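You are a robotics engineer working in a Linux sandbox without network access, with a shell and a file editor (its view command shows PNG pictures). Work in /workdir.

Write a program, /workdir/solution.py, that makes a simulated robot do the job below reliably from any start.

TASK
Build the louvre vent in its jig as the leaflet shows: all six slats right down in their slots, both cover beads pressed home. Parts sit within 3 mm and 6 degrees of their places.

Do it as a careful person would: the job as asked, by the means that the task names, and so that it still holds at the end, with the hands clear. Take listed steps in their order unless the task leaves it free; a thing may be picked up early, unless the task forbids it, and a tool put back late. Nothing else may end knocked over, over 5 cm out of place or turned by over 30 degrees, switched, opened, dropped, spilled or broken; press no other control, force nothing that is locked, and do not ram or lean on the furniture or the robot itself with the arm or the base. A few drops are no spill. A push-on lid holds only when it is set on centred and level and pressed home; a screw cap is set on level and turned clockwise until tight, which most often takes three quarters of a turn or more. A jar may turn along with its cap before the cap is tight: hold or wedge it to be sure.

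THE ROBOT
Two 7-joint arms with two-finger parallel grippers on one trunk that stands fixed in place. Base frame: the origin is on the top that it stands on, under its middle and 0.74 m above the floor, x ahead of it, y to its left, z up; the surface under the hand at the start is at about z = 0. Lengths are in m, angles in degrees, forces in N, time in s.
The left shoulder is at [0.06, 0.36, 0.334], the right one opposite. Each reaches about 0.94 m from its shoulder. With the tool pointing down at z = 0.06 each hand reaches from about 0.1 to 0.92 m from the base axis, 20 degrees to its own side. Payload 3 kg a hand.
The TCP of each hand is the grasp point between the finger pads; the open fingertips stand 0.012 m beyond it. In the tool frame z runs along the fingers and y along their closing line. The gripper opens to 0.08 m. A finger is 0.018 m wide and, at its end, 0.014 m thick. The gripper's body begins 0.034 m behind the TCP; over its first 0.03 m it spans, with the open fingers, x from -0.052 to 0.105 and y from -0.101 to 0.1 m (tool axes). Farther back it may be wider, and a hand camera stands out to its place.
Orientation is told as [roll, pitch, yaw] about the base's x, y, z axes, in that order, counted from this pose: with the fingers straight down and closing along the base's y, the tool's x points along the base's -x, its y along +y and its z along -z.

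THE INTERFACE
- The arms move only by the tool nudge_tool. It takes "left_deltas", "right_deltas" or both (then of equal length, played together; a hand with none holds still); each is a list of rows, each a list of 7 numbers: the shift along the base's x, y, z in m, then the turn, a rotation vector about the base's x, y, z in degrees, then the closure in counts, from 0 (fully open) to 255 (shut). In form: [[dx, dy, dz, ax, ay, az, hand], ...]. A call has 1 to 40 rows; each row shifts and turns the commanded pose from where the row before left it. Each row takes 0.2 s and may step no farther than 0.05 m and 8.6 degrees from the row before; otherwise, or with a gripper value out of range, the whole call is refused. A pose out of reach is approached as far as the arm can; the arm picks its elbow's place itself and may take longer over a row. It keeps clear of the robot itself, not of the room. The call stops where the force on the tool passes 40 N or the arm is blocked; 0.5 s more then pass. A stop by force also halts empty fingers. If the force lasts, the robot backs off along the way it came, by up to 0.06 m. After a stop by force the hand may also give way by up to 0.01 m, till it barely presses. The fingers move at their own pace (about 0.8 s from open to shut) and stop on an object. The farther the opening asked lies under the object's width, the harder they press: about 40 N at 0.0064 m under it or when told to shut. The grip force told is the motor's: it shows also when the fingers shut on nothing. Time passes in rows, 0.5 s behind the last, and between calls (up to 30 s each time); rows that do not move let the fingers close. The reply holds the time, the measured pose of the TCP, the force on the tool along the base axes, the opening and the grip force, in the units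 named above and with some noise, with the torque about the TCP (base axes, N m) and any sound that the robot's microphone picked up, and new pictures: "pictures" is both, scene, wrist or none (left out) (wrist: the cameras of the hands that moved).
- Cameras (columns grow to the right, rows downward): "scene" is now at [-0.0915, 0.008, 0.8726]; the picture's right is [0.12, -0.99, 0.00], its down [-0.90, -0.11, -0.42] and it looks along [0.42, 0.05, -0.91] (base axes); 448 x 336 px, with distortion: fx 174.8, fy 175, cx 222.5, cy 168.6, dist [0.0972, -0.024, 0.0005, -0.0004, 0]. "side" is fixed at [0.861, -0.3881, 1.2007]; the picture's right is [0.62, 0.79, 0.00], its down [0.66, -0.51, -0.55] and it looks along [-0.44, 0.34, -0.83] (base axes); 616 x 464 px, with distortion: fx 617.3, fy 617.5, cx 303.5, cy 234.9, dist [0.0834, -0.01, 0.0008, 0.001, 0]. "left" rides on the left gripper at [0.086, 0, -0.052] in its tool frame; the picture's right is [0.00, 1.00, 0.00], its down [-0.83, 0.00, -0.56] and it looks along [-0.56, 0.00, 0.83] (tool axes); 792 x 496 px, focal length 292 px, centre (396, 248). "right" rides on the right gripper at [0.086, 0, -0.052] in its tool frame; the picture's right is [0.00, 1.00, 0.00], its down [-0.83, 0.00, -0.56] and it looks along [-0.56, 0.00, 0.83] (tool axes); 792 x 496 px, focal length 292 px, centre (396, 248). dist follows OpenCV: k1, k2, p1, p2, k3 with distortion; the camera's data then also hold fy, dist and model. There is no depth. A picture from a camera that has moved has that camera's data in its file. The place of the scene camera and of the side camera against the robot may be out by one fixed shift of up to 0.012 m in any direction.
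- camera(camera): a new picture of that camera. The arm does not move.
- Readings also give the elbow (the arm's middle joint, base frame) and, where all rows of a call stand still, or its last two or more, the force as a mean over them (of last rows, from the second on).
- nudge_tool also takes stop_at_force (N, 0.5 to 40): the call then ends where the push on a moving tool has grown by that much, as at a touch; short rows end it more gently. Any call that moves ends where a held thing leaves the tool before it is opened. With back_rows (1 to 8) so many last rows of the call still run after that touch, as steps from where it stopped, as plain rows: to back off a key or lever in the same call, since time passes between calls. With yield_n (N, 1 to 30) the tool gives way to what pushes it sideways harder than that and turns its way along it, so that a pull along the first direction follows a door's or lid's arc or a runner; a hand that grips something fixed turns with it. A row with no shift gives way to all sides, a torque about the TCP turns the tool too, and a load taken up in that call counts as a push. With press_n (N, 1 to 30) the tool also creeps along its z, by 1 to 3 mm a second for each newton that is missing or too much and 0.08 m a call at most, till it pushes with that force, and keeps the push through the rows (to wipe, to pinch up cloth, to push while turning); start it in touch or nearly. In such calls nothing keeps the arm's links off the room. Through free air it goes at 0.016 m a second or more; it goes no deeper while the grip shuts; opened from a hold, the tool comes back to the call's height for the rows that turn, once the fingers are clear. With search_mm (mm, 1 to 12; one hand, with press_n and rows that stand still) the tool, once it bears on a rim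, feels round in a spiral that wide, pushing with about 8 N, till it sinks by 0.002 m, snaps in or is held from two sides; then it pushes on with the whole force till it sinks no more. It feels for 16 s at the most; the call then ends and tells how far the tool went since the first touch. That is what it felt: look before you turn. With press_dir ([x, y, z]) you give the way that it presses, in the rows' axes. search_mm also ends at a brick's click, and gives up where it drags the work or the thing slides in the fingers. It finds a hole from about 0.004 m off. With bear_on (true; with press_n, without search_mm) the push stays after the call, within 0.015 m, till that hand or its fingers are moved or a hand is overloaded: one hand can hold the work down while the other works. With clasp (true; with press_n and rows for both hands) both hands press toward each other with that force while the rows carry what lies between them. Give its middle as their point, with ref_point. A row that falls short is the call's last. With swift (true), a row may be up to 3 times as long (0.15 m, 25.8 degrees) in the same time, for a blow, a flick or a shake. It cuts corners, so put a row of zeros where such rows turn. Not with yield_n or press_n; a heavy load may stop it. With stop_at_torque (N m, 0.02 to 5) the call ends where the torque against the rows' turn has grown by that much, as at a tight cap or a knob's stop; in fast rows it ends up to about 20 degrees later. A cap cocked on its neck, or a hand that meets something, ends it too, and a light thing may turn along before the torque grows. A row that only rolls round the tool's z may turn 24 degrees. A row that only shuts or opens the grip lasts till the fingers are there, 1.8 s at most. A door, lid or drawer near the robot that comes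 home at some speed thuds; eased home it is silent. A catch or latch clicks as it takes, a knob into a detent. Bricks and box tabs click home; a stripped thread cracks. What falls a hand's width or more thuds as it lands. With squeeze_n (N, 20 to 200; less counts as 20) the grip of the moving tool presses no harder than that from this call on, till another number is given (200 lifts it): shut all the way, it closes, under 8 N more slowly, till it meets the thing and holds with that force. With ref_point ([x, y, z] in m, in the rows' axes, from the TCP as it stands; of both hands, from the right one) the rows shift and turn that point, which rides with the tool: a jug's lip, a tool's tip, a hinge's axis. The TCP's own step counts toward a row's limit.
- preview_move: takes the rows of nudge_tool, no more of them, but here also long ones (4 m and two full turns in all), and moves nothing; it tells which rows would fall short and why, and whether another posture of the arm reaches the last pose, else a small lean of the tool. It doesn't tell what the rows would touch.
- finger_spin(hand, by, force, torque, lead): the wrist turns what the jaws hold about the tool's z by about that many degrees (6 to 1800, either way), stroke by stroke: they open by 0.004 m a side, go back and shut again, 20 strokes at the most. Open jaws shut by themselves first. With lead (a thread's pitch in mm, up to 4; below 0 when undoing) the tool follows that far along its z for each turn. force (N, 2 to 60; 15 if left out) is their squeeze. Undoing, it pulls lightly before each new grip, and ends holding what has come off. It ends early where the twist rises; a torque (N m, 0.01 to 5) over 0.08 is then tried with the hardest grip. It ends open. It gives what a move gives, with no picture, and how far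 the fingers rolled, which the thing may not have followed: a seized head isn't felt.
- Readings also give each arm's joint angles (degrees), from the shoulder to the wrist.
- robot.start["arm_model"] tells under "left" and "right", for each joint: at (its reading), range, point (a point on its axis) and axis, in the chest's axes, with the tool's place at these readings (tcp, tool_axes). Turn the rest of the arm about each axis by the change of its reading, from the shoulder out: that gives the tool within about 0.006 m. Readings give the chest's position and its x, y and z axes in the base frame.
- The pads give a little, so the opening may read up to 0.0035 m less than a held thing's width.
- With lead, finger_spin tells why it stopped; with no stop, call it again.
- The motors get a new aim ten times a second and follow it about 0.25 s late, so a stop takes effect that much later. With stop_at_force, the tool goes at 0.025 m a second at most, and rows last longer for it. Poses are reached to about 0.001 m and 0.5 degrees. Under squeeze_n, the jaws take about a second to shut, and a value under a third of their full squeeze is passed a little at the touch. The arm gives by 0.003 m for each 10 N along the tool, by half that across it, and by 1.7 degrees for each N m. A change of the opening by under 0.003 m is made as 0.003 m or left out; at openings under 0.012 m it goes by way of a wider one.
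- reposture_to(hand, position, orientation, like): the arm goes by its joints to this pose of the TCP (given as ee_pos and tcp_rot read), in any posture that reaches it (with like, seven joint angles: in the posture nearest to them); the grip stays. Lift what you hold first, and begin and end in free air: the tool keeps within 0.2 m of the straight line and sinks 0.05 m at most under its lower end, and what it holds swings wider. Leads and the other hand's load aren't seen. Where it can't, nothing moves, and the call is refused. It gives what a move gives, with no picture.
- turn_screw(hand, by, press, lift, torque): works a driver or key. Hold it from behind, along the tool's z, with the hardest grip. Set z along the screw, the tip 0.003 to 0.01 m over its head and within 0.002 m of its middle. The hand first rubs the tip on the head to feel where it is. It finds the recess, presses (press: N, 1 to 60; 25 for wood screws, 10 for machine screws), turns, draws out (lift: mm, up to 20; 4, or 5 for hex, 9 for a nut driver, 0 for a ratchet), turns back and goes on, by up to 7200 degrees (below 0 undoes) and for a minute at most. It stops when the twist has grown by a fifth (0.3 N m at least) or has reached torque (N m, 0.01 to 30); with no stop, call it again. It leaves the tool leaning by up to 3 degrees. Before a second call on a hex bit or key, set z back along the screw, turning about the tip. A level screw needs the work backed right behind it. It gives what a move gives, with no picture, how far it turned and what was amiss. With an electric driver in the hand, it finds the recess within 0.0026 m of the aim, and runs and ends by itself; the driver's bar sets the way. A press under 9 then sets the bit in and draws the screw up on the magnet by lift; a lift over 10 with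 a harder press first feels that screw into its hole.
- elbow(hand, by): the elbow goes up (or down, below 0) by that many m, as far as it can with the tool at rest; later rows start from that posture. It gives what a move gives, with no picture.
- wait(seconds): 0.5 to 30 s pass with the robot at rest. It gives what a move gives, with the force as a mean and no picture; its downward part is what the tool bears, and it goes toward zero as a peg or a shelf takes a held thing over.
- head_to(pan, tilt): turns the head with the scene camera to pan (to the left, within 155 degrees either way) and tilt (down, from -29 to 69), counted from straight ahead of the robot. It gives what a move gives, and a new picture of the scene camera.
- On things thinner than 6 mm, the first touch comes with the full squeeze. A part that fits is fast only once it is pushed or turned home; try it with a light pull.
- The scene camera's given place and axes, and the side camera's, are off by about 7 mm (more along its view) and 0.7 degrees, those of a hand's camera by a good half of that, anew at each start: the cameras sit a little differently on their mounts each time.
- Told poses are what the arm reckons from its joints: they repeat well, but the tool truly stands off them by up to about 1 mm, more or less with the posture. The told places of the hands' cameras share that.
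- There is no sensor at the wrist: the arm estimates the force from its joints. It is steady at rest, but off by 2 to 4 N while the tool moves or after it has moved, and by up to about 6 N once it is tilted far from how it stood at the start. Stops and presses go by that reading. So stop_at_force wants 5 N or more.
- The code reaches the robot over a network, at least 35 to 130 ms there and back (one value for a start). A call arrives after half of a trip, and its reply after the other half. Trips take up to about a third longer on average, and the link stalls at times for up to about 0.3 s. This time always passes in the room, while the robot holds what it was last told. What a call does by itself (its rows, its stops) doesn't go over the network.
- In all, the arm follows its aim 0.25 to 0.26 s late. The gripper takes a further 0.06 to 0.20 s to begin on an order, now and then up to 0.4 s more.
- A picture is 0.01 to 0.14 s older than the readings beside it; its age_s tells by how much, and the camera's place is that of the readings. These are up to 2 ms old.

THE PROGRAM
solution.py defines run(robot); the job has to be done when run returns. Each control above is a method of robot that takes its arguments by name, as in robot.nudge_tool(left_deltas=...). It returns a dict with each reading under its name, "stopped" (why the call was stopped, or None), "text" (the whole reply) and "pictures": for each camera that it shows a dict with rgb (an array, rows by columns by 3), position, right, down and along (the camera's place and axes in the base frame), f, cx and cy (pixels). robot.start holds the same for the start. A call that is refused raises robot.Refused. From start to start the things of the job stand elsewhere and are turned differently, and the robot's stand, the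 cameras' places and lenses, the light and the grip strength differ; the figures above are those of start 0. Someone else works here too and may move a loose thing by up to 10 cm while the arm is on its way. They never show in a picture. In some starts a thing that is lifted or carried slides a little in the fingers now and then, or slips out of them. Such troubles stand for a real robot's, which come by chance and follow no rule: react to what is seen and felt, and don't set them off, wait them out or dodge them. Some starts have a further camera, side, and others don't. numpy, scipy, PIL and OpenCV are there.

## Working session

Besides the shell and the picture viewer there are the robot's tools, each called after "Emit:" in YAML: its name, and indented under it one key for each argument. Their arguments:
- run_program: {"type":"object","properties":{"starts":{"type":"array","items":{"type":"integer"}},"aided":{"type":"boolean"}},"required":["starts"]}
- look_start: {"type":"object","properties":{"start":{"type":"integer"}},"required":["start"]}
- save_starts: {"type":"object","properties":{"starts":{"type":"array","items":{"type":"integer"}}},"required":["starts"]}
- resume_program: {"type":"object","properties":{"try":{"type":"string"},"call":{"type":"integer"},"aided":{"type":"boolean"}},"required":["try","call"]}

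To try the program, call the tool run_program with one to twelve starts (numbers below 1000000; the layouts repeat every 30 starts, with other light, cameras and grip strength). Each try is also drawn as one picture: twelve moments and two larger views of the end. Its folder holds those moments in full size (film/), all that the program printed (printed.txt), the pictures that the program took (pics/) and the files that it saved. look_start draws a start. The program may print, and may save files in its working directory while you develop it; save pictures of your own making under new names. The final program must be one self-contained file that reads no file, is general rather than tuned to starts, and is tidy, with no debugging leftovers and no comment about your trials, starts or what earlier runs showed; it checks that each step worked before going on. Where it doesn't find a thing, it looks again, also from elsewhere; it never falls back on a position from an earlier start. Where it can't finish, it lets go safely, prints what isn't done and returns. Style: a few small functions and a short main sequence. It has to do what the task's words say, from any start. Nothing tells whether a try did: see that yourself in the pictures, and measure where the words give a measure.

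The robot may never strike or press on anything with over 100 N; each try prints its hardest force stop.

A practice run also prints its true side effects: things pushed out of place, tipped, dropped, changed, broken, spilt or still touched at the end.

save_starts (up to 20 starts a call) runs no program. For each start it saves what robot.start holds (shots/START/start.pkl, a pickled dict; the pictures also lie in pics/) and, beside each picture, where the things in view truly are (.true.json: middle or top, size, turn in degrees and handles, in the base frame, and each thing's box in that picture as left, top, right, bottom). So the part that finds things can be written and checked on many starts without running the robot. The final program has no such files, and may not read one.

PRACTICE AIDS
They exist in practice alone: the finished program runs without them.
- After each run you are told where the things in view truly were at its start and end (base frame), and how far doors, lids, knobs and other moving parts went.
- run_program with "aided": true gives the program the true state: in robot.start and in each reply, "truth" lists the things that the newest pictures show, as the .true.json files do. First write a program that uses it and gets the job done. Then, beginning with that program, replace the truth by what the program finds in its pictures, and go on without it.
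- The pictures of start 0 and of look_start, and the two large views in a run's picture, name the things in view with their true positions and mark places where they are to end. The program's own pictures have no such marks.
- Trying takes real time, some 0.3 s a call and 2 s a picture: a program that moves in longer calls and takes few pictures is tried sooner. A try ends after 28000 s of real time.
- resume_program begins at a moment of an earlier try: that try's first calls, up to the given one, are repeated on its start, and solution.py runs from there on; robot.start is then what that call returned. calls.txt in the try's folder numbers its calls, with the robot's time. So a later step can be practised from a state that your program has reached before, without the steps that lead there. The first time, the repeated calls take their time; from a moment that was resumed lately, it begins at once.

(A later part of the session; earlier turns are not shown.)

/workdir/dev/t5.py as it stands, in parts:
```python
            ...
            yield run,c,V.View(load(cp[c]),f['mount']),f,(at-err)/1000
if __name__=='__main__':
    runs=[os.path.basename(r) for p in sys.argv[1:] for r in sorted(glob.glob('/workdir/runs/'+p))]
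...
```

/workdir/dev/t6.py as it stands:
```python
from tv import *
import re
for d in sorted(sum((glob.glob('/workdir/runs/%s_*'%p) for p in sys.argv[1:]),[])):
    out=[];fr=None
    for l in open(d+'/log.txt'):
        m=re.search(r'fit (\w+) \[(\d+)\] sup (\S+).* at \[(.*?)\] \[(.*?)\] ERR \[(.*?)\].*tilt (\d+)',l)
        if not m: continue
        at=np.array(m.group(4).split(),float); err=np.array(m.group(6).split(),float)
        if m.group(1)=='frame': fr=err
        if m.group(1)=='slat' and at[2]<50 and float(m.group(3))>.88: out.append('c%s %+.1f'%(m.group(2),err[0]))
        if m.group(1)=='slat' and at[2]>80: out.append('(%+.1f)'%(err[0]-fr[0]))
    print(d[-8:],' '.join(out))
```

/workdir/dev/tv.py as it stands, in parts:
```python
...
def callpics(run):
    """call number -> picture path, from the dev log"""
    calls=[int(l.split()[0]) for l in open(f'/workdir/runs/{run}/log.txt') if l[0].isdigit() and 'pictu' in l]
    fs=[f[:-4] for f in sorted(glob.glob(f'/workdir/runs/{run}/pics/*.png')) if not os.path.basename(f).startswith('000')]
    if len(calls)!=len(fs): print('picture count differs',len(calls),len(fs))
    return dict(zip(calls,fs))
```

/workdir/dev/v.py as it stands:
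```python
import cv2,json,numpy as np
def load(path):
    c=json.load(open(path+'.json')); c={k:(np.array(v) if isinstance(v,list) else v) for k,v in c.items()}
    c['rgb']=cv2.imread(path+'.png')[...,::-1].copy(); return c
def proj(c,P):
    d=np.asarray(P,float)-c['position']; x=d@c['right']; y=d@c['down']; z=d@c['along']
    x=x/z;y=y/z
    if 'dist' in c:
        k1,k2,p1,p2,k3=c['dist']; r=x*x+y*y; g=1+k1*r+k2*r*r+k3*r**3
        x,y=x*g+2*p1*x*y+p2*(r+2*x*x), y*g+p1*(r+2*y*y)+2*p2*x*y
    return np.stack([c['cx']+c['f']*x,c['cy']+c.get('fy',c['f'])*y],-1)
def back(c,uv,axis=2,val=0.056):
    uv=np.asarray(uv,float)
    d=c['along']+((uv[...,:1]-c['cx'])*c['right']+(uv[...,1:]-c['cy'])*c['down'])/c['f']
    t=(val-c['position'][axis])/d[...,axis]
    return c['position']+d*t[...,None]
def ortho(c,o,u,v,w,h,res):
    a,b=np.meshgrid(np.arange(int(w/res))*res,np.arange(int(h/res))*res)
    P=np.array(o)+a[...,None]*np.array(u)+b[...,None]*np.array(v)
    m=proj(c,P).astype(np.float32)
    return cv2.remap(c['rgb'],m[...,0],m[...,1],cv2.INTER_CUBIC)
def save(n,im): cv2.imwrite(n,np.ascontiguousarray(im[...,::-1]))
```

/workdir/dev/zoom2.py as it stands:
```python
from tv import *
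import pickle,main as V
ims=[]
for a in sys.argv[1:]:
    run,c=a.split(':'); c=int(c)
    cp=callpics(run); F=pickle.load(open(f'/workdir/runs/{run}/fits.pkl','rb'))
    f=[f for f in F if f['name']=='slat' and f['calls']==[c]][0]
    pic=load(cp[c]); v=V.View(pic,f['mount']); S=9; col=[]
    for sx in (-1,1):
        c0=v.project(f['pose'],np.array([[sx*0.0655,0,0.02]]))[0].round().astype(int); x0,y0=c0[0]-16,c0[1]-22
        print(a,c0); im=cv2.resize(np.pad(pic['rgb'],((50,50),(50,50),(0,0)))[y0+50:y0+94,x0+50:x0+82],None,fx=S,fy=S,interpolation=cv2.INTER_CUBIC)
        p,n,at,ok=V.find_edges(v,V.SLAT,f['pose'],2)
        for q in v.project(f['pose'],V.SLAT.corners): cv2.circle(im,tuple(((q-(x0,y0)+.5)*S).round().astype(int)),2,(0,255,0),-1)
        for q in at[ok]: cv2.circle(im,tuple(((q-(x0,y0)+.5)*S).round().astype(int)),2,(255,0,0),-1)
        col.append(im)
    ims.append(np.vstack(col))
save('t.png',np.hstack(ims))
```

Emit:
run_program:
  starts: [140,141,142,143,144,145,146,147,148,149,150,151]
  aided: true

```text
start 140: the program ran to its end; ended at 91 s after 44 calls; force stops 0; side effects: none; picture: runs/022_start140/film.png
truly, at the start (base frame, m): louvre slat middle [0.36, 0.315, 0.043], turned -90.0 degrees; louvre slat middle [0.36, 0.365, 0.043], turned -90.0 degrees; louvre slat middle [0.36, 0.415, 0.043], turned -90.0 degrees; louvre slat middle [0.36, -0.075, 0.043], turned -90.0 degrees; louvre slat middle [0.36, -0.125, 0.043], turned -90.0 degrees; louvre slat middle [0.36, -0.175, 0.043], turned -90.0 degrees; cover bead middle [0.36, -0.25, 0.033], turned 0.0 degrees; cover bead middle [0.36, 0.49, 0.033], turned 0.0 degrees; louvre vent leaflet middle [0.625, 0.147, 0.133], turned -89.0 degrees; louvre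 frame middle [0.36, 0.12, 0.038], turned -90.0 degrees; louvre vent kit board middle [0.36, 0.12, 0.018], turned -90.0 degrees
truly, at the end (base frame, m): louvre slat middle [0.364, 0.27, 0.031], turned -90.0 degrees; louvre slat middle [0.36, 0.365, 0.043], turned -90.0 degrees; louvre slat middle [0.36, 0.415, 0.043], turned -90.0 degrees; louvre slat middle [0.363, -0.03, 0.031], turned -90.0 degrees; louvre slat middle [0.36, -0.125, 0.043], turned -90.0 degrees; louvre slat middle [0.36, -0.175, 0.043], turned -90.0 degrees; cover bead middle [0.36, -0.25, 0.033], turned 0.0 degrees; cover bead middle [0.36, 0.49, 0.033], turned 0.0 degrees; louvre frame middle [0.36, 0.12, 0.038], turned -90.0 degrees; louvre vent kit board middle [0.36, 0.12, 0.018], turned -90.0 degrees; louvre vent leaflet middle [0.625, 0.147, 0.133], turned -89.0 degrees; blue buffing cloth middle [0.351, 0.655, 0.018], its own corners [[0.242, 0.626, 0.001], [0.35, 0.652, 0.001], [0.471, 0.722, 0.001], [0.374, 0.591, 0.001]], 26% lying open

start 141: the program ran to its end; ended at 130 s after 70 calls; force stops 0; side effects: none; picture: runs/022_start141/film.png
truly, at the start (base frame, m): louvre slat middle [0.31, 0.215, 0.043], turned -90.0 degrees; louvre slat middle [0.31, 0.265, 0.043], turned -90.0 degrees; louvre slat middle [0.31, 0.315, 0.043], turned -90.0 degrees; louvre slat middle [0.31, -0.175, 0.043], turned -90.0 degrees; louvre slat middle [0.31, -0.225, 0.043], turned -90.0 degrees; louvre slat middle [0.31, -0.275, 0.043], turned -90.0 degrees; cover bead middle [0.31, -0.35, 0.033], turned 0.0 degrees; cover bead middle [0.31, 0.39, 0.033], turned 0.0 degrees; louvre vent leaflet middle [0.574, -0.019, 0.133], turned -86.0 degrees; louvre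 frame middle [0.31, 0.02, 0.038], turned -90.0 degrees
truly, at the end (base frame, m): louvre slat middle [0.313, 0.167, 0.032], turned -90.0 degrees; louvre slat middle [0.31, 0.265, 0.043], turned -90.0 degrees; louvre slat middle [0.31, 0.315, 0.043], turned -90.0 degrees; louvre slat middle [0.31, 0.007, 0.039], turned -90.0 degrees; louvre slat middle [0.31, -0.022, 0.039], turned -90.0 degrees; louvre slat middle [0.312, -0.315, 0.03], turned 90.0 degrees; cover bead middle [0.31, -0.35, 0.033], turned 0.0 degrees; cover bead middle [0.31, 0.39, 0.033], turned 0.0 degrees; louvre frame middle [0.31, 0.02, 0.038], turned -90.0 degrees; louvre vent leaflet middle [0.574, -0.019, 0.133], turned -86.0 degrees; louvre vent kit board middle [0.31, 0.02, 0.018], turned -90.0 degrees; blue buffing cloth middle [0.301, 0.555, 0.018], its own corners [[0.192, 0.526, 0.001], [0.3, 0.552, 0.001], [0.421, 0.622, 0.001], [0.324, 0.491, 0.001]], 26% lying open

start 142: the program ran to its end; ended at 155 s after 83 calls; force stops 0; side effects: none; picture: runs/022_start142/film.png
truly, at the start (base frame, m): louvre slat middle [0.31, 0.215, 0.043], turned -90.0 degrees; louvre slat middle [0.31, 0.265, 0.043], turned -90.0 degrees; louvre slat middle [0.31, 0.315, 0.043], turned -90.0 degrees; louvre slat middle [0.31, -0.175, 0.043], turned -90.0 degrees; louvre slat middle [0.31, -0.225, 0.043], turned -90.0 degrees; louvre slat middle [0.31, -0.275, 0.043], turned -90.0 degrees; cover bead middle [0.31, -0.35, 0.033], turned 0.0 degrees; cover bead middle [0.31, 0.39, 0.033], turned 0.0 degrees; louvre vent leaflet middle [0.569, -0.029, 0.133], turned -92.0 degrees; louvre frame middle [0.31, 0.02, 0.038], turned -90.0 degrees; louvre vent kit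 board middle [0.31, 0.02, 0.018], turned -90.0 degrees
truly, at the end (base frame, m): louvre slat middle [0.31, 0.094, 0.039], turned -90.0 degrees; louvre slat middle [0.31, 0.065, 0.039], turned -90.0 degrees; louvre slat middle [0.313, 0.262, 0.038], turned 99.0 degrees; louvre slat middle [0.31, 0.007, 0.039], turned -90.0 degrees; louvre slat middle [0.311, -0.243, 0.038], turned -91.0 degrees; louvre slat middle [0.31, -0.275, 0.043], turned -90.0 degrees; cover bead middle [0.31, -0.35, 0.033], turned 0.0 degrees; cover bead middle [0.31, 0.39, 0.033], turned 0.0 degrees; louvre frame middle [0.31, 0.021, 0.038], turned -90.0 degrees; louvre vent leaflet middle [0.569, -0.029, 0.133], turned -92.0 degrees; louvre vent kit board middle [0.31, 0.02, 0.018], turned -90.0 degrees; blue buffing cloth middle [0.301, 0.555, 0.018], its own corners [[0.192, 0.526, 0.001], [0.3, 0.552, 0.001], [0.421, 0.622, 0.001], [0.324, 0.491, 0.001]], 26% lying open

start 143: the program ran to its end; ended at 89 s after 44 calls; force stops 0; side effects: none; picture: runs/022_start143/film.png
truly, at the start (base frame, m): louvre slat middle [0.36, 0.215, 0.043], turned -90.0 degrees; louvre slat middle [0.36, 0.265, 0.043], turned -90.0 degrees; louvre slat middle [0.36, 0.315, 0.043], turned -90.0 degrees; louvre slat middle [0.36, -0.175, 0.043], turned -90.0 degrees; louvre slat middle [0.36, -0.225, 0.043], turned -90.0 degrees; louvre slat middle [0.36, -0.275, 0.043], turned -90.0 degrees; cover bead middle [0.36, -0.35, 0.033], turned 0.0 degrees; cover bead middle [0.36, 0.39, 0.033], turned 0.0 degrees; louvre vent leaflet middle [0.629, 0.073, 0.133], turned -90.0 degrees; louvre frame middle [0.36, 0.02, 0.038], turned -90.0 degrees; louvre vent kit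 board middle [0.36, 0.02, 0.018], turned -90.0 degrees
truly, at the end (base frame, m): louvre slat middle [0.378, 0.083, 0.045], turned 0.0 degrees; louvre slat middle [0.36, 0.265, 0.043], turned -90.0 degrees; louvre slat middle [0.36, 0.315, 0.043], turned -90.0 degrees; louvre slat middle [0.36, -0.16, 0.055], turned -90.0 degrees; louvre slat middle [0.36, -0.225, 0.043], turned -90.0 degrees; louvre slat middle [0.36, -0.275, 0.043], turned -90.0 degrees; cover bead middle [0.36, -0.35, 0.033], turned 0.0 degrees; cover bead middle [0.36, 0.39, 0.033], turned 0.0 degrees; louvre frame middle [0.36, 0.02, 0.038], turned -90.0 degrees; louvre vent kit board middle [0.36, 0.02, 0.018], turned -90.0 degrees; louvre vent leaflet middle [0.629, 0.073, 0.133], turned -90.0 degrees; blue buffing cloth middle [0.351, 0.555, 0.018], its own corners [[0.242, 0.526, 0.001], [0.35, 0.552, 0.001], [0.471, 0.622, 0.001], [0.374, 0.491, 0.001]], 26% lying open

start 144: the program ran to its end; ended at 136 s after 70 calls; force stops 0; side effects: none; picture: runs/022_start144/film.png
truly, at the start (base frame, m): louvre slat middle [0.31, 0.215, 0.043], turned -90.0 degrees; louvre slat middle [0.31, 0.265, 0.043], turned -90.0 degrees; louvre slat middle [0.31, 0.315, 0.043], turned -90.0 degrees; louvre slat middle [0.31, -0.175, 0.043], turned -90.0 degrees; louvre slat middle [0.31, -0.225, 0.043], turned -90.0 degrees; louvre slat middle [0.31, -0.275, 0.043], turned -90.0 degrees; cover bead middle [0.31, -0.35, 0.033], turned 0.0 degrees; cover bead middle [0.31, 0.39, 0.033], turned 0.0 degrees; louvre vent leaflet middle [0.568, -0.064, 0.133], turned -93.0 degrees; louvre frame middle [0.31, 0.02, 0.038], turned -90.0 degrees; louvre vent kit board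 middle [0.31, 0.02, 0.018], turned -90.0 degrees
truly, at the end (base frame, m): louvre slat middle [0.31, 0.094, 0.039], turned -90.0 degrees; louvre slat middle [0.31, 0.065, 0.039], turned -90.0 degrees; louvre slat middle [0.31, 0.272, 0.038], turned -92.0 degrees; louvre slat middle [0.323, -0.064, 0.051], turned -83.0 degrees; louvre slat middle [0.31, -0.225, 0.043], turned -90.0 degrees; louvre slat middle [0.31, -0.275, 0.043], turned -90.0 degrees; cover bead middle [0.31, -0.35, 0.033], turned 0.0 degrees; cover bead middle [0.31, 0.39, 0.033], turned 0.0 degrees; louvre vent leaflet middle [0.568, -0.064, 0.133], turned -93.0 degrees; louvre frame middle [0.31, 0.021, 0.038], turned -90.0 degrees; louvre vent kit board middle [0.31, 0.02, 0.018], turned -90.0 degrees; blue buffing cloth middle [0.301, 0.555, 0.018], its own corners [[0.192, 0.526, 0.001], [0.3, 0.552, 0.001], [0.421, 0.622, 0.001], [0.324, 0.491, 0.001]], 26% lying open

start 145: the program ran to its end; ended at 156 s after 79 calls; force stops 0; side effects: none; picture: runs/022_start145/film.png
truly, at the start (base frame, m): louvre slat middle [0.36, 0.265, 0.043], turned -90.0 degrees; louvre slat middle [0.36, 0.315, 0.043], turned -90.0 degrees; louvre slat middle [0.36, 0.365, 0.043], turned -90.0 degrees; louvre slat middle [0.36, -0.125, 0.043], turned -90.0 degrees; louvre slat middle [0.36, -0.175, 0.043], turned -90.0 degrees; louvre slat middle [0.36, -0.225, 0.043], turned -90.0 degrees; cover bead middle [0.36, -0.3, 0.033], turned 0.0 degrees; cover bead middle [0.36, 0.44, 0.033], turned 0.0 degrees; louvre vent leaflet middle [0.638, 0.13, 0.133], turned -88.0 degrees; louvre frame middle [0.36, 0.07, 0.038], turned -90.0 degrees; louvre vent kit board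 middle [0.36, 0.07, 0.018], turned -90.0 degrees
truly, at the end (base frame, m): louvre slat middle [0.36, 0.144, 0.039], turned -90.0 degrees; louvre slat middle [0.36, 0.115, 0.039], turned -90.0 degrees; louvre slat middle [0.36, 0.365, 0.043], turned -90.0 degrees; louvre slat middle [0.36, 0.086, 0.039], turned -90.0 degrees; louvre slat middle [0.36, -0.175, 0.043], turned -90.0 degrees; louvre slat middle [0.36, -0.225, 0.043], turned -90.0 degrees; cover bead middle [0.36, -0.3, 0.033], turned 0.0 degrees; cover bead middle [0.36, 0.44, 0.033], turned 0.0 degrees; louvre frame middle [0.36, 0.07, 0.038], turned -90.0 degrees; louvre vent kit board middle [0.36, 0.07, 0.018], turned -90.0 degrees; louvre vent leaflet middle [0.638, 0.13, 0.133], turned -88.0 degrees; blue buffing cloth middle [0.351, 0.605, 0.018], its own corners [[0.242, 0.576, 0.001], [0.35, 0.602, 0.001], [0.471, 0.672, 0.001], [0.374, 0.541, 0.001]], 26% lying open

start 146: the program ran to its end; ended at 110 s after 57 calls; force stops 0; side effects: none; picture: runs/022_start146/film.png
truly, at the start (base frame, m): louvre slat middle [0.36, 0.265, 0.043], turned -90.0 degrees; louvre slat middle [0.36, 0.315, 0.043], turned -90.0 degrees; louvre slat middle [0.36, 0.365, 0.043], turned -90.0 degrees; louvre slat middle [0.36, -0.125, 0.043], turned -90.0 degrees; louvre slat middle [0.36, -0.175, 0.043], turned -90.0 degrees; louvre slat middle [0.36, -0.225, 0.043], turned -90.0 degrees; cover bead middle [0.36, -0.3, 0.033], turned 0.0 degrees; cover bead middle [0.36, 0.44, 0.033], turned 0.0 degrees; louvre vent leaflet middle [0.636, 0.098, 0.133], turned -92.0 degrees; louvre frame middle [0.36, 0.07, 0.038], turned -90.0 degrees; louvre vent kit board middle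 [0.36, 0.07, 0.018], turned -90.0 degrees
truly, at the end (base frame, m): louvre slat middle [0.36, 0.224, 0.023], turned -104.0 degrees; louvre slat middle [0.36, 0.315, 0.043], turned -90.0 degrees; louvre slat middle [0.36, 0.365, 0.043], turned -90.0 degrees; louvre slat middle [0.359, 0.057, 0.039], turned -90.0 degrees; louvre slat middle [0.367, -0.091, 0.03], turned -90.0 degrees; louvre slat middle [0.36, -0.225, 0.043], turned -90.0 degrees; cover bead middle [0.36, -0.3, 0.033], turned 0.0 degrees; cover bead middle [0.36, 0.44, 0.033], turned 0.0 degrees; louvre frame middle [0.36, 0.07, 0.038], turned -90.0 degrees; louvre vent kit board middle [0.36, 0.07, 0.018], turned -90.0 degrees; louvre vent leaflet middle [0.636, 0.098, 0.133], turned -92.0 degrees; blue buffing cloth middle [0.351, 0.605, 0.018], its own corners [[0.242, 0.576, 0.001], [0.35, 0.602, 0.001], [0.471, 0.672, 0.001], [0.374, 0.541, 0.001]], 26% lying open

start 147: the program ran to its end; ended at 130 s after 70 calls; force stops 0; side effects: none; picture: runs/022_start147/film.png
truly, at the start (base frame, m): louvre slat middle [0.36, 0.265, 0.043], turned -90.0 degrees; louvre slat middle [0.36, 0.315, 0.043], turned -90.0 degrees; louvre slat middle [0.36, 0.365, 0.043], turned -90.0 degrees; louvre slat middle [0.36, -0.125, 0.043], turned -90.0 degrees; louvre slat middle [0.36, -0.175, 0.043], turned -90.0 degrees; louvre slat middle [0.36, -0.225, 0.043], turned -90.0 degrees; cover bead middle [0.36, -0.3, 0.033], turned 0.0 degrees; cover bead middle [0.36, 0.44, 0.033], turned 0.0 degrees; louvre vent leaflet middle [0.641, 0.152, 0.133], turned -91.0 degrees; louvre frame middle [0.36, 0.07, 0.038], turned -90.0 degrees; louvre vent kit board middle [0.36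, 0.07, 0.018], turned -90.0 degrees; blue buffing cloth middle [0.351, 0.605, 0.018], its own corners [[0.242, 0.576, 0.001], [0.35, 0.602, 0.001], [0.471, 0.672, 0.001], [0.374, 0.541, 0.001]], 26% lying open
truly, at the end (base frame, m): louvre slat middle [0.365, 0.222, 0.031], turned -91.0 degrees; louvre slat middle [0.36, 0.315, 0.043], turned -90.0 degrees; louvre slat middle [0.36, 0.365, 0.043], turned -90.0 degrees; louvre slat middle [0.359, 0.057, 0.039], turned -90.0 degrees; louvre slat middle [0.36, 0.028, 0.039], turned -90.0 degrees; louvre slat middle [0.366, -0.156, 0.038], turned -55.0 degrees; cover bead middle [0.36, -0.3, 0.033], turned 0.0 degrees; cover bead middle [0.36, 0.44, 0.033], turned 0.0 degrees; louvre frame middle [0.36, 0.07, 0.038], turned -90.0 degrees; louvre vent kit board middle [0.36, 0.07, 0.018], turned -90.0 degrees; louvre vent leaflet middle [0.641, 0.152, 0.133], turned -91.0 degrees; blue buffing cloth middle [0.351, 0.605, 0.018], its own corners [[0.242, 0.576, 0.001], [0.35, 0.602, 0.001], [0.471, 0.672, 0.001], [0.374, 0.541, 0.001]], 26% lying open

start 148: the program ran to its end; ended at 138 s after 70 calls; force stops 0; side effects: none; picture: runs/022_start148/film.png
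truly, at the start (base frame, m): louvre slat middle [0.31, 0.115, 0.043], turned -90.0 degrees; louvre slat middle [0.31, 0.165, 0.043], turned -90.0 degrees; louvre slat middle [0.31, 0.215, 0.043], turned -90.0 degrees; louvre slat middle [0.31, -0.275, 0.043], turned -90.0 degrees; louvre slat middle [0.31, -0.325, 0.043], turned -90.0 degrees; louvre slat middle [0.31, -0.375, 0.043], turned -90.0 degrees; cover bead middle [0.31, -0.45, 0.033], turned 0.0 degrees; cover bead middle [0.31, 0.29, 0.033], turned 0.0 degrees; louvre vent leaflet middle [0.571, -0.043, 0.133], turned -93.0 degrees
truly, at the end (base frame, m): louvre slat middle [0.31, -0.006, 0.039], turned -90.0 degrees; louvre slat middle [0.31, -0.035, 0.039], turned -90.0 degrees; louvre slat middle [0.307, 0.072, 0.031], turned -88.0 degrees; louvre slat middle [0.32, -0.236, 0.023], turned -86.0 degrees; louvre slat middle [0.31, -0.325, 0.043], turned -90.0 degrees; louvre slat middle [0.31, -0.375, 0.043], turned -90.0 degrees; cover bead middle [0.31, -0.45, 0.033], turned 0.0 degrees; cover bead middle [0.31, 0.29, 0.033], turned 0.0 degrees; louvre frame middle [0.31, -0.08, 0.038], turned -90.0 degrees; louvre vent kit board middle [0.31, -0.08, 0.018], turned -90.0 degrees; louvre vent leaflet middle [0.571, -0.043, 0.133], turned -93.0 degrees; blue buffing cloth middle [0.301, 0.455, 0.018], its own corners [[0.192, 0.426, 0.001], [0.3, 0.452, 0.001], [0.421, 0.522, 0.001], [0.324, 0.391, 0.001]], 26% lying open

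start 149: the program crashed; ended at 191 s after 105 calls; force stops 0; side effects: none; picture: runs/022_start149/film.png
truly, at the start (base frame, m): louvre slat middle [0.36, 0.265, 0.043], turned -90.0 degrees; louvre slat middle [0.36, 0.315, 0.043], turned -90.0 degrees; louvre slat middle [0.36, 0.365, 0.043], turned -90.0 degrees; louvre slat middle [0.36, -0.125, 0.043], turned -90.0 degrees; louvre slat middle [0.36, -0.175, 0.043], turned -90.0 degrees; louvre slat middle [0.36, -0.225, 0.043], turned -90.0 degrees; cover bead middle [0.36, -0.3, 0.033], turned 0.0 degrees; cover bead middle [0.36, 0.44, 0.033], turned 0.0 degrees; louvre vent leaflet middle [0.642, 0.096, 0.133], turned -91.0 degrees
truly, at the end (base frame, m): louvre slat middle [0.365, 0.228, 0.023], turned -117.0 degrees; louvre slat middle [0.36, 0.315, 0.043], turned -90.0 degrees; louvre slat middle [0.36, 0.365, 0.043], turned -90.0 degrees; louvre slat middle [0.36, 0.057, 0.039], turned -90.0 degrees; louvre slat middle [0.36, -0.175, 0.043], turned -90.0 degrees; louvre slat middle [0.36, -0.225, 0.043], turned -90.0 degrees; cover bead middle [0.36, -0.3, 0.033], turned 0.0 degrees; cover bead middle [0.36, 0.44, 0.033], turned 0.0 degrees; louvre frame middle [0.36, 0.07, 0.038], turned -90.0 degrees; louvre vent kit board middle [0.36, 0.07, 0.018], turned -90.0 degrees; louvre vent leaflet middle [0.642, 0.096, 0.133], turned -91.0 degrees; blue buffing cloth middle [0.351, 0.605, 0.018], its own corners [[0.242, 0.576, 0.001], [0.35, 0.602, 0.001], [0.471, 0.672, 0.001], [0.374, 0.541, 0.001]], 26% lying open
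c54 insert_slat: the right hand does not reach its aim
c64 insert_slat: the right hand does not reach its aim
c74 insert_slat: the right hand does not reach its aim
c84 insert_slat: the right hand does not reach its aim
c94 insert_slat: the right hand does not reach its aim
c104 insert_slat: the right hand does not reach its aim
Traceback (most recent call last):
  File "solution.py", line 590, in run
    try: _run(_Rob(robot))
         ~~~~^^^^^^^^^^^^^
  File "solution.py", line 627, in _run
    for slot in slots[:j]: keep_trying(insert_slat, hand, frame, slot)
                           ~~~~~~~~~~~^^^^^^^^^^^^^^^^^^^^^^^^^^^^^^^^
  File "solution.py", line 511, in keep_trying
    raise Trouble(f"{step.__name__} has failed {TRIES} times")
<run_path>.Trouble: insert_slat has failed 6 times

start 150: the program ran to its end; ended at 104 s after 55 calls; force stops 0; side effects: none; picture: runs/022_start150/film.png
truly, at the start (base frame, m): louvre slat middle [0.31, 0.265, 0.043], turned -90.0 degrees; louvre slat middle [0.31, 0.315, 0.043], turned -90.0 degrees; louvre slat middle [0.31, 0.365, 0.043], turned -90.0 degrees; louvre slat middle [0.31, -0.125, 0.043], turned -90.0 degrees; louvre slat middle [0.31, -0.175, 0.043], turned -90.0 degrees; louvre slat middle [0.31, -0.225, 0.043], turned -90.0 degrees; cover bead middle [0.31, -0.3, 0.033], turned 0.0 degrees; cover bead middle [0.31, 0.44, 0.033], turned 0.0 degrees; louvre vent leaflet middle [0.564, 0.061, 0.133], turned -88.0 degrees; louvre frame middle [0.31, 0.07, 0.038], turned -90.0 degrees; louvre vent kit board middle [0.31, 0.07, 0.018], turned -90.0 degrees
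truly, at the end (base frame, m): louvre slat middle [0.31, 0.144, 0.039], turned -90.0 degrees; louvre slat middle [0.311, 0.315, 0.043], turned -90.0 degrees; louvre slat middle [0.31, 0.365, 0.043], turned -90.0 degrees; louvre slat middle [0.312, -0.115, 0.055], turned -91.0 degrees; louvre slat middle [0.31, -0.175, 0.043], turned -90.0 degrees; louvre slat middle [0.31, -0.225, 0.043], turned -90.0 degrees; cover bead middle [0.31, -0.3, 0.033], turned 0.0 degrees; cover bead middle [0.31, 0.44, 0.033], turned 0.0 degrees; louvre frame middle [0.31, 0.07, 0.038], turned -90.0 degrees; louvre vent kit board middle [0.31, 0.07, 0.018], turned -90.0 degrees; louvre vent leaflet middle [0.564, 0.061, 0.133], turned -88.0 degrees; blue buffing cloth middle [0.301, 0.605, 0.018], its own corners [[0.192, 0.576, 0.001], [0.3, 0.602, 0.001], [0.421, 0.672, 0.001], [0.324, 0.541, 0.001]], 26% lying open

start 151: the program ran to its end; ended at 131 s after 70 calls; force stops 0; side effects: none; picture: runs/022_start151/film.png
truly, at the start (base frame, m): louvre slat middle [0.31, 0.215, 0.043], turned -90.0 degrees; louvre slat middle [0.31, 0.265, 0.043], turned -90.0 degrees; louvre slat middle [0.31, 0.315, 0.043], turned -90.0 degrees; louvre slat middle [0.31, -0.175, 0.043], turned -90.0 degrees; louvre slat middle [0.31, -0.225, 0.043], turned -90.0 degrees; louvre slat middle [0.31, -0.275, 0.043], turned -90.0 degrees; cover bead middle [0.31, -0.35, 0.033], turned 0.0 degrees; cover bead middle [0.31, 0.39, 0.033], turned 0.0 degrees; louvre vent leaflet middle [0.559, -0.038, 0.133], turned -90.0 degrees; louvre frame middle [0.31, 0.02, 0.038], turned -90.0 degrees; louvre vent kit board middle [0.31, 0.02, 0.018], turned -90.0 degrees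; blue buffing cloth middle [0.301, 0.555, 0.018], its own corners [[0.192, 0.526, 0.001], [0.3, 0.552, 0.001], [0.421, 0.622, 0.001], [0.324, 0.491, 0.001]], 26% lying open
truly, at the end (base frame, m): louvre slat middle [0.31, 0.094, 0.039], turned -90.0 degrees; louvre slat middle [0.31, 0.065, 0.039], turned -90.0 degrees; louvre slat middle [0.315, 0.174, 0.023], turned 101.0 degrees; louvre slat middle [0.311, -0.136, 0.023], turned -47.0 degrees; louvre slat middle [0.31, -0.225, 0.043], turned -90.0 degrees; louvre slat middle [0.31, -0.275, 0.043], turned -90.0 degrees; cover bead middle [0.31, -0.35, 0.033], turned 0.0 degrees; cover bead middle [0.31, 0.39, 0.033], turned 0.0 degrees; louvre frame middle [0.31, 0.02, 0.038], turned -90.0 degrees; louvre vent leaflet middle [0.559, -0.038, 0.133], turned -90.0 degrees; louvre vent kit board middle [0.31, 0.02, 0.018], turned -90.0 degrees; blue buffing cloth middle [0.301, 0.555, 0.018], its own corners [[0.192, 0.526, 0.001], [0.3, 0.552, 0.001], [0.421, 0.622, 0.001], [0.324, 0.491, 0.001]], 26% lying open
```

```bash
cd /workdir/dev && cat > drops.py <<'EOF'
from tv import *
import pickle
def drops(prefix):
    for d in sorted(glob.glob('/workdir/runs/%s_*'%prefix)):
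        if not os.path.exists(d+'/drops.pkl'): continue
        run=os.path.basename(d); cp=callpics(run)
        for x in pickle.load(open(d+'/drops.pkl','rb')):
            x['run']=run; x['pics']=[cp[c] for c in x['calls']]; yield x
if __name__=='__main__':
    ims=[]
    for i,x in enumerate(drops(sys.argv[1])):
        im=load(x['pics'][2])['rgb'][40:320,196:596].copy(); cv2.putText(im,'%d %s'%(i,x['run'][-3:]),(3,16),0,0.55,(255,255,0),2); ims.append(im)
    while len(ims)%4: ims.append(ims[0]*0)
    save('t.png',np.vstack([np.hstack(ims[i:i+4]) for i in range(0,len(ims),4)]))
EOF
python3 drops.py 022; cut -c1-220 ../runs/022_start149/log.txt | sed -n '/^4[0-9] /,/^56 /p' | grep -v "fit\|search" | head -24
```

```text
40 r nudge t81 n1 g255  [360.9  11.6  97.7] [31.9, 14.5, 8.9] F [-2.6, 1.7, 1.5] T [-0.1, -0.22, -0.35] op5.0 [  0  21  45 142  52  25 -11] 
41 r nudge t85 n16 g255 stop_ [361.3  22.3  86.4] [31.9, 14.5, 9.0] F [-3.8, 1.0, 0.0] T [-0.01, -0.12, -0.11] op5.0 [  2  24  44 140  51  23 -10] 
42 r nudge t86 n1 g191  [361.3  22.3  86.4] [31.9, 14.5, 9.0] F [-3.5, 1.3, 0.3] T [0.0, -0.08, -0.11] op20.2 [  2  24  44 140  51  23 -10] 
43 r nudge t87 n2 g191  [361.3  22.3  86.4] [31.9, 14.5, 9.0] F [-3.6, 1.3, 0.4] T [-0.01, -0.1, -0.12] op20.2 [  2  24  44 140  51  23 -10] 
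44 r nudge t88 n1 g255  [361.3  22.3  86.4] [31.9, 14.5, 9.0] F [-3.6, 1.2, 0.4] T [0.0, -0.1, -0.11] op0.0 [  2  24  44 140  51  23 -10] 
45 r nudge t89 n4 g255  [360.7  22.6 116.5] [31.9, 14.6, 9.0] F [-3.3, 2.2, 0.0] T [-0.17, -0.01, -0.34] op0.0 [  0  18  46 141  51  27  -8] 
46 r nudge t91 n8 g255 pictu [ 422.9 -180.9  180.7] [0.3, 21.2, 0.2] F [-2.0, 2.0, -0.5] T [0.08, 0.17, -0.13] op0.0 [ -6   0  29 141  10  59  16] 
47 r nudge t92 n3 g255 pictu [ 421.6 -175.8  155.6] [0.1, 21.0, 0.2] F [-2.0, 2.2, -0.5] T [0.05, -0.1, 0.03] op0.0 [ -5   4  29 141   8  55  18] 
48 r nudge t94 n4 g255 pictu [ 421.7 -223.3  156.6] [0.1, 20.9, 0.2] F [-2.6, 2.2, -0.9] T [0.0, -0.14, -0.04] op0.0 [ -8   1  26 144   7  55  13] 
49 r nudge t96 n6 g255 pictu [ 422.7 -180.6  280.8] [0.1, 20.9, 0.2] F [-2.1, 1.1, -2.3] T [0.15, 0.11, -0.1] op0.0 [ -5 -11  27 135  13  75  15] 
50 r nudge t97 n6 g255 pictu [ 421.4 -175.8  155.9] [0.1, 21.0, 0.2] F [-2.1, 1.8, -1.1] T [0.02, 0.05, 0.09] op0.0 [ -4   4  28 141   8  55  18] 
51 r nudge t99 n4 g255 pictu [ 421.8 -224.   156.3] [0.1, 20.9, -0.2] F [-1.5, 1.3, -1.5] T [0.21, 0.06, -0.04] op0.0 [ -7   1  25 144   8  55  13] 
52 r nudge t102 n16 g255 pictu [422.4 302.2 227.8] [0.0, 21.0, -0.2] F [-2.0, 2.5, -0.8] T [0.11, 0.09, 0.08] op0.0 [44 62 31 41 -9 91 63]  right hand out of reach, approached as far as the arm can: row 14 (row 14: the a
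53 r nudge t103 n3 g255 pictu [422.8 302.1 228.3] [0.1, 20.9, -0.2] F [-2.0, 2.4, -0.6] T [0.11, 0.09, 0.11] op0.0 [44 62 31 41 -9 91 63]  right hand out of reach, approached as far as the arm can: row 1 (row 1: the arm 
54 r nudge t104 n3 g255 pictu [422.8 302.1 228.3] [0.1, 20.9, -0.2] F [-2.0, 2.2, -0.6] T [0.13, 0.09, 0.11] op0.0 [44 62 31 41 -9 91 63]  right hand out of reach, approached as far as the arm can: row 1 (row 1: the arm 
## insert_slat: the right hand does not reach its aim
55 r nudge t105 n2 g255  [422.7 301.9 235.9] [0.1, 20.9, -0.2] F [-1.8, 1.6, -0.4] T [0.08, -0.08, -0.28] op0.0 [45 62 31 39 -8 92 63]  right hand out of reach, approached as far as the arm can: row 2 (row 2: the arm wou
56 r nudge t109 n15 g255 pictu [ 422.9 -180.   180.8] [-0.2, 21.1, 0.3] F [-1.5, 1.6, -1.7] T [0.07, 0.09, 0.08] op0.0 [ -6   0  30 140   9  59  17] 
```

View /workdir/dev/t.png

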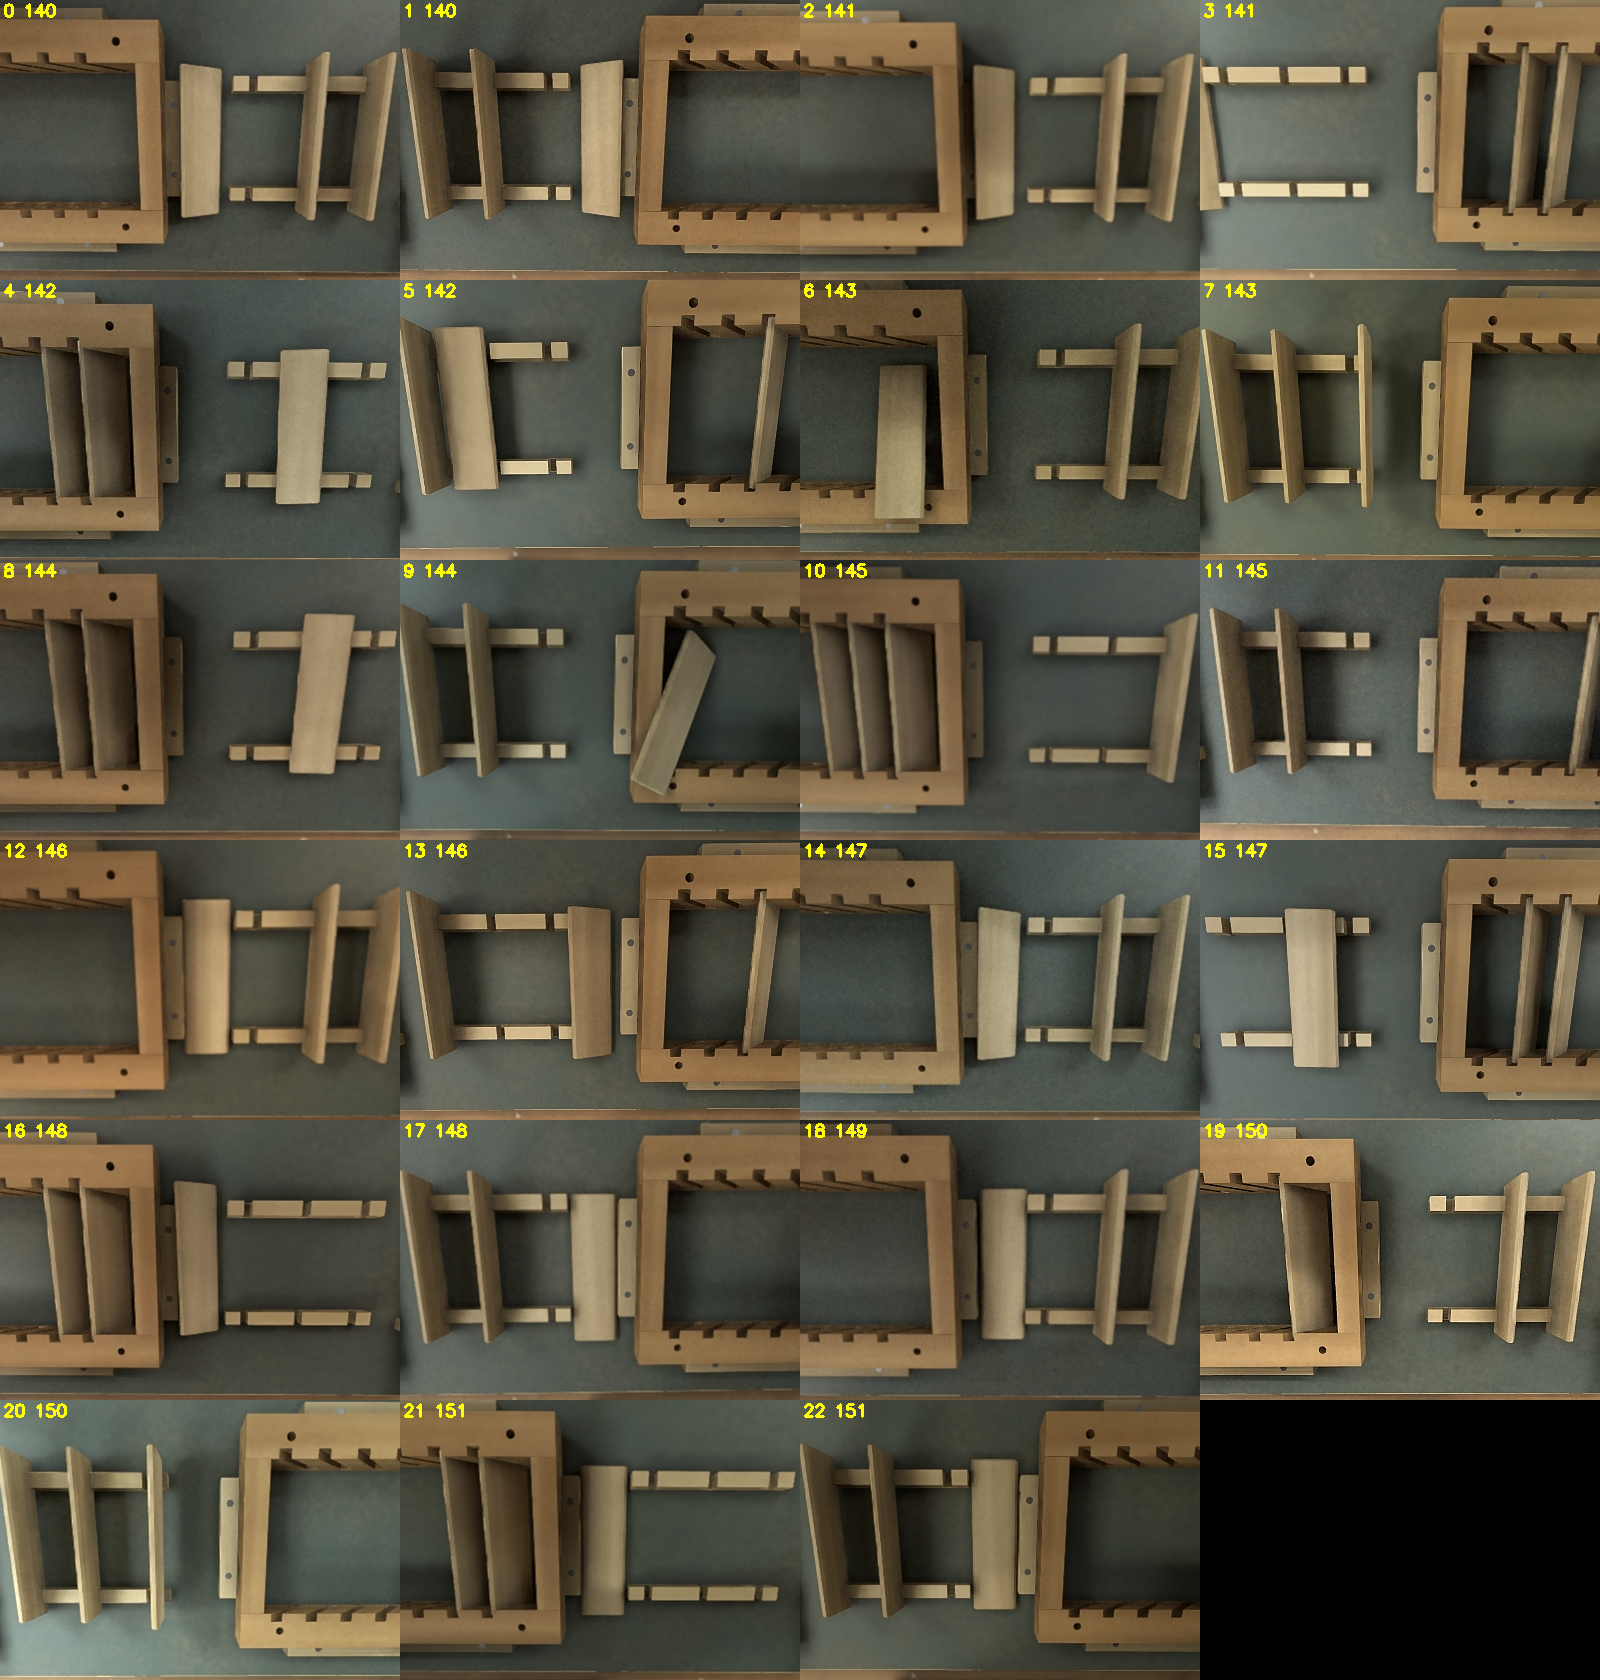

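```bash
cd /workdir/dev && grep -h "fit slat" ../runs/022_start149/log.txt | head -6 | cut -c1-200; python3 t6.py 022; grep -h "fit slat" ../runs/022_*/log.txt | grep "tilt 0" | awk '{print $5}' | sort | uniq -c | tr '\n' ' '; python3 zoom2.py 022_start149:47 022_start149:48 022_start149:34 022_start140:20 022_start148:20
```

```text
   fit slat [20] sup 1.00 moved [-0.4   0.97  0.33  0.24 -0.   -0.04] at [359.9 265.3  43.6] [ 0.2 -0.  -0.1] ERR [-0.1  0.3  0.6] true yaw -90.0 tilt 0 
   fit slat [34] sup 0.91 moved [-0.25 -1.05  0.03  0.01  0.   -0.16] at [ 360.7 -125.9   42.5] [ 0.   0.  -0.1] ERR [ 0.7 -0.9 -0.5] true yaw -90.0 tilt 0 
   fit slat [39] sup 1.00 moved [ 0.02 -0.78  0.12  0.12  0.01 -0.07] at [373.6  21.1  90.3] [31.   2.4  1.7] ERR [ 0.6 -0.9 -0.7] true yaw -90.0 tilt 31 
   fit slat [47] sup 0.59 moved [-0.05  0.63  0.32 -0.01  0.    0.05] at [ 361.  -176.    42.6] [-0.   0.   0.1] ERR [ 1.  -1.  -0.4] true yaw -90.0 tilt 0 
   fit slat [48] sup 0.62 moved [-0.23  0.03  0.09 -0.17  0.01 -0.66] at [ 360.8 -226.6   42.4] [-0.2  0.  -0.6] ERR [ 0.8 -1.6 -0.6] true yaw -90.0 tilt 0 
   fit slat [50] sup 0.61 moved [-0.32  0.55  0.24 -0.    0.    0.01] at [ 360.7 -176.1   42.5] [-0.  0.  0.] ERR [ 0.7 -1.1 -0.5] true yaw -90.0 tilt 0 
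start140 c20 +0.8 c34 +0.1
start141 c20 -0.6 c34 +1.1 (-0.2) c47 +1.0 (-0.4) c60 +1.2
start142 c20 +0.5 (-0.7) c33 +0.6 (-0.3) c46 +0.4 c60 +1.2 (+0.1) c73 +0.9
start143 c20 -0.5 c34 +1.1
start144 c20 -0.4 (+0.3) c33 -0.4 (+0.2) c46 -0.2 c60 +0.8
start145 c20 -0.5 (+0.0) c33 -0.2 (+0.6) c50 -0.7 (-0.5)
start146 c20 -0.0 c34 +1.3 (-0.4) c47 +1.5
start147 c20 +0.4 c34 +0.8 (+0.4) c47 +0.5 (-0.2) c60 +0.6
start148 c20 +1.4 (+0.9) c33 +0.6 (+0.5) c46 +0.6 c60 +0.1
start149 c20 -0.1 c34 +0.7 (-0.3)
start150 c20 -0.2 (-0.1) c33 -0.3 c45 -1.0
start151 c20 -0.1 (-0.5) c33 +0.1 (+0.2) c46 +0.1 c60 +0.9
      1 0.54       1 0.55       5 0.56       1 0.58       1 0.59       3 0.61       3 0.62       1 0.63       3 0.65       2 0.67       1 0.78       1 0.80       1 0.83       3 0.84       3 0.86       1 0.89       2 0.91       3 0.93       1 0.94       1 0.95       2 0.96       4 0.97       2 0.98       3 0.99      21 1.00 022_start149:47 [394  49]
022_start149:47 [393 287]
022_start149:48 [390  49]
022_start149:48 [387 286]
022_start149:34 [397  45]
022_start149:34 [396 284]
022_start140:20 [390  57]
022_start140:20 [392 284]
022_start148:20 [386  69]
022_start148:20 [387 293]
```

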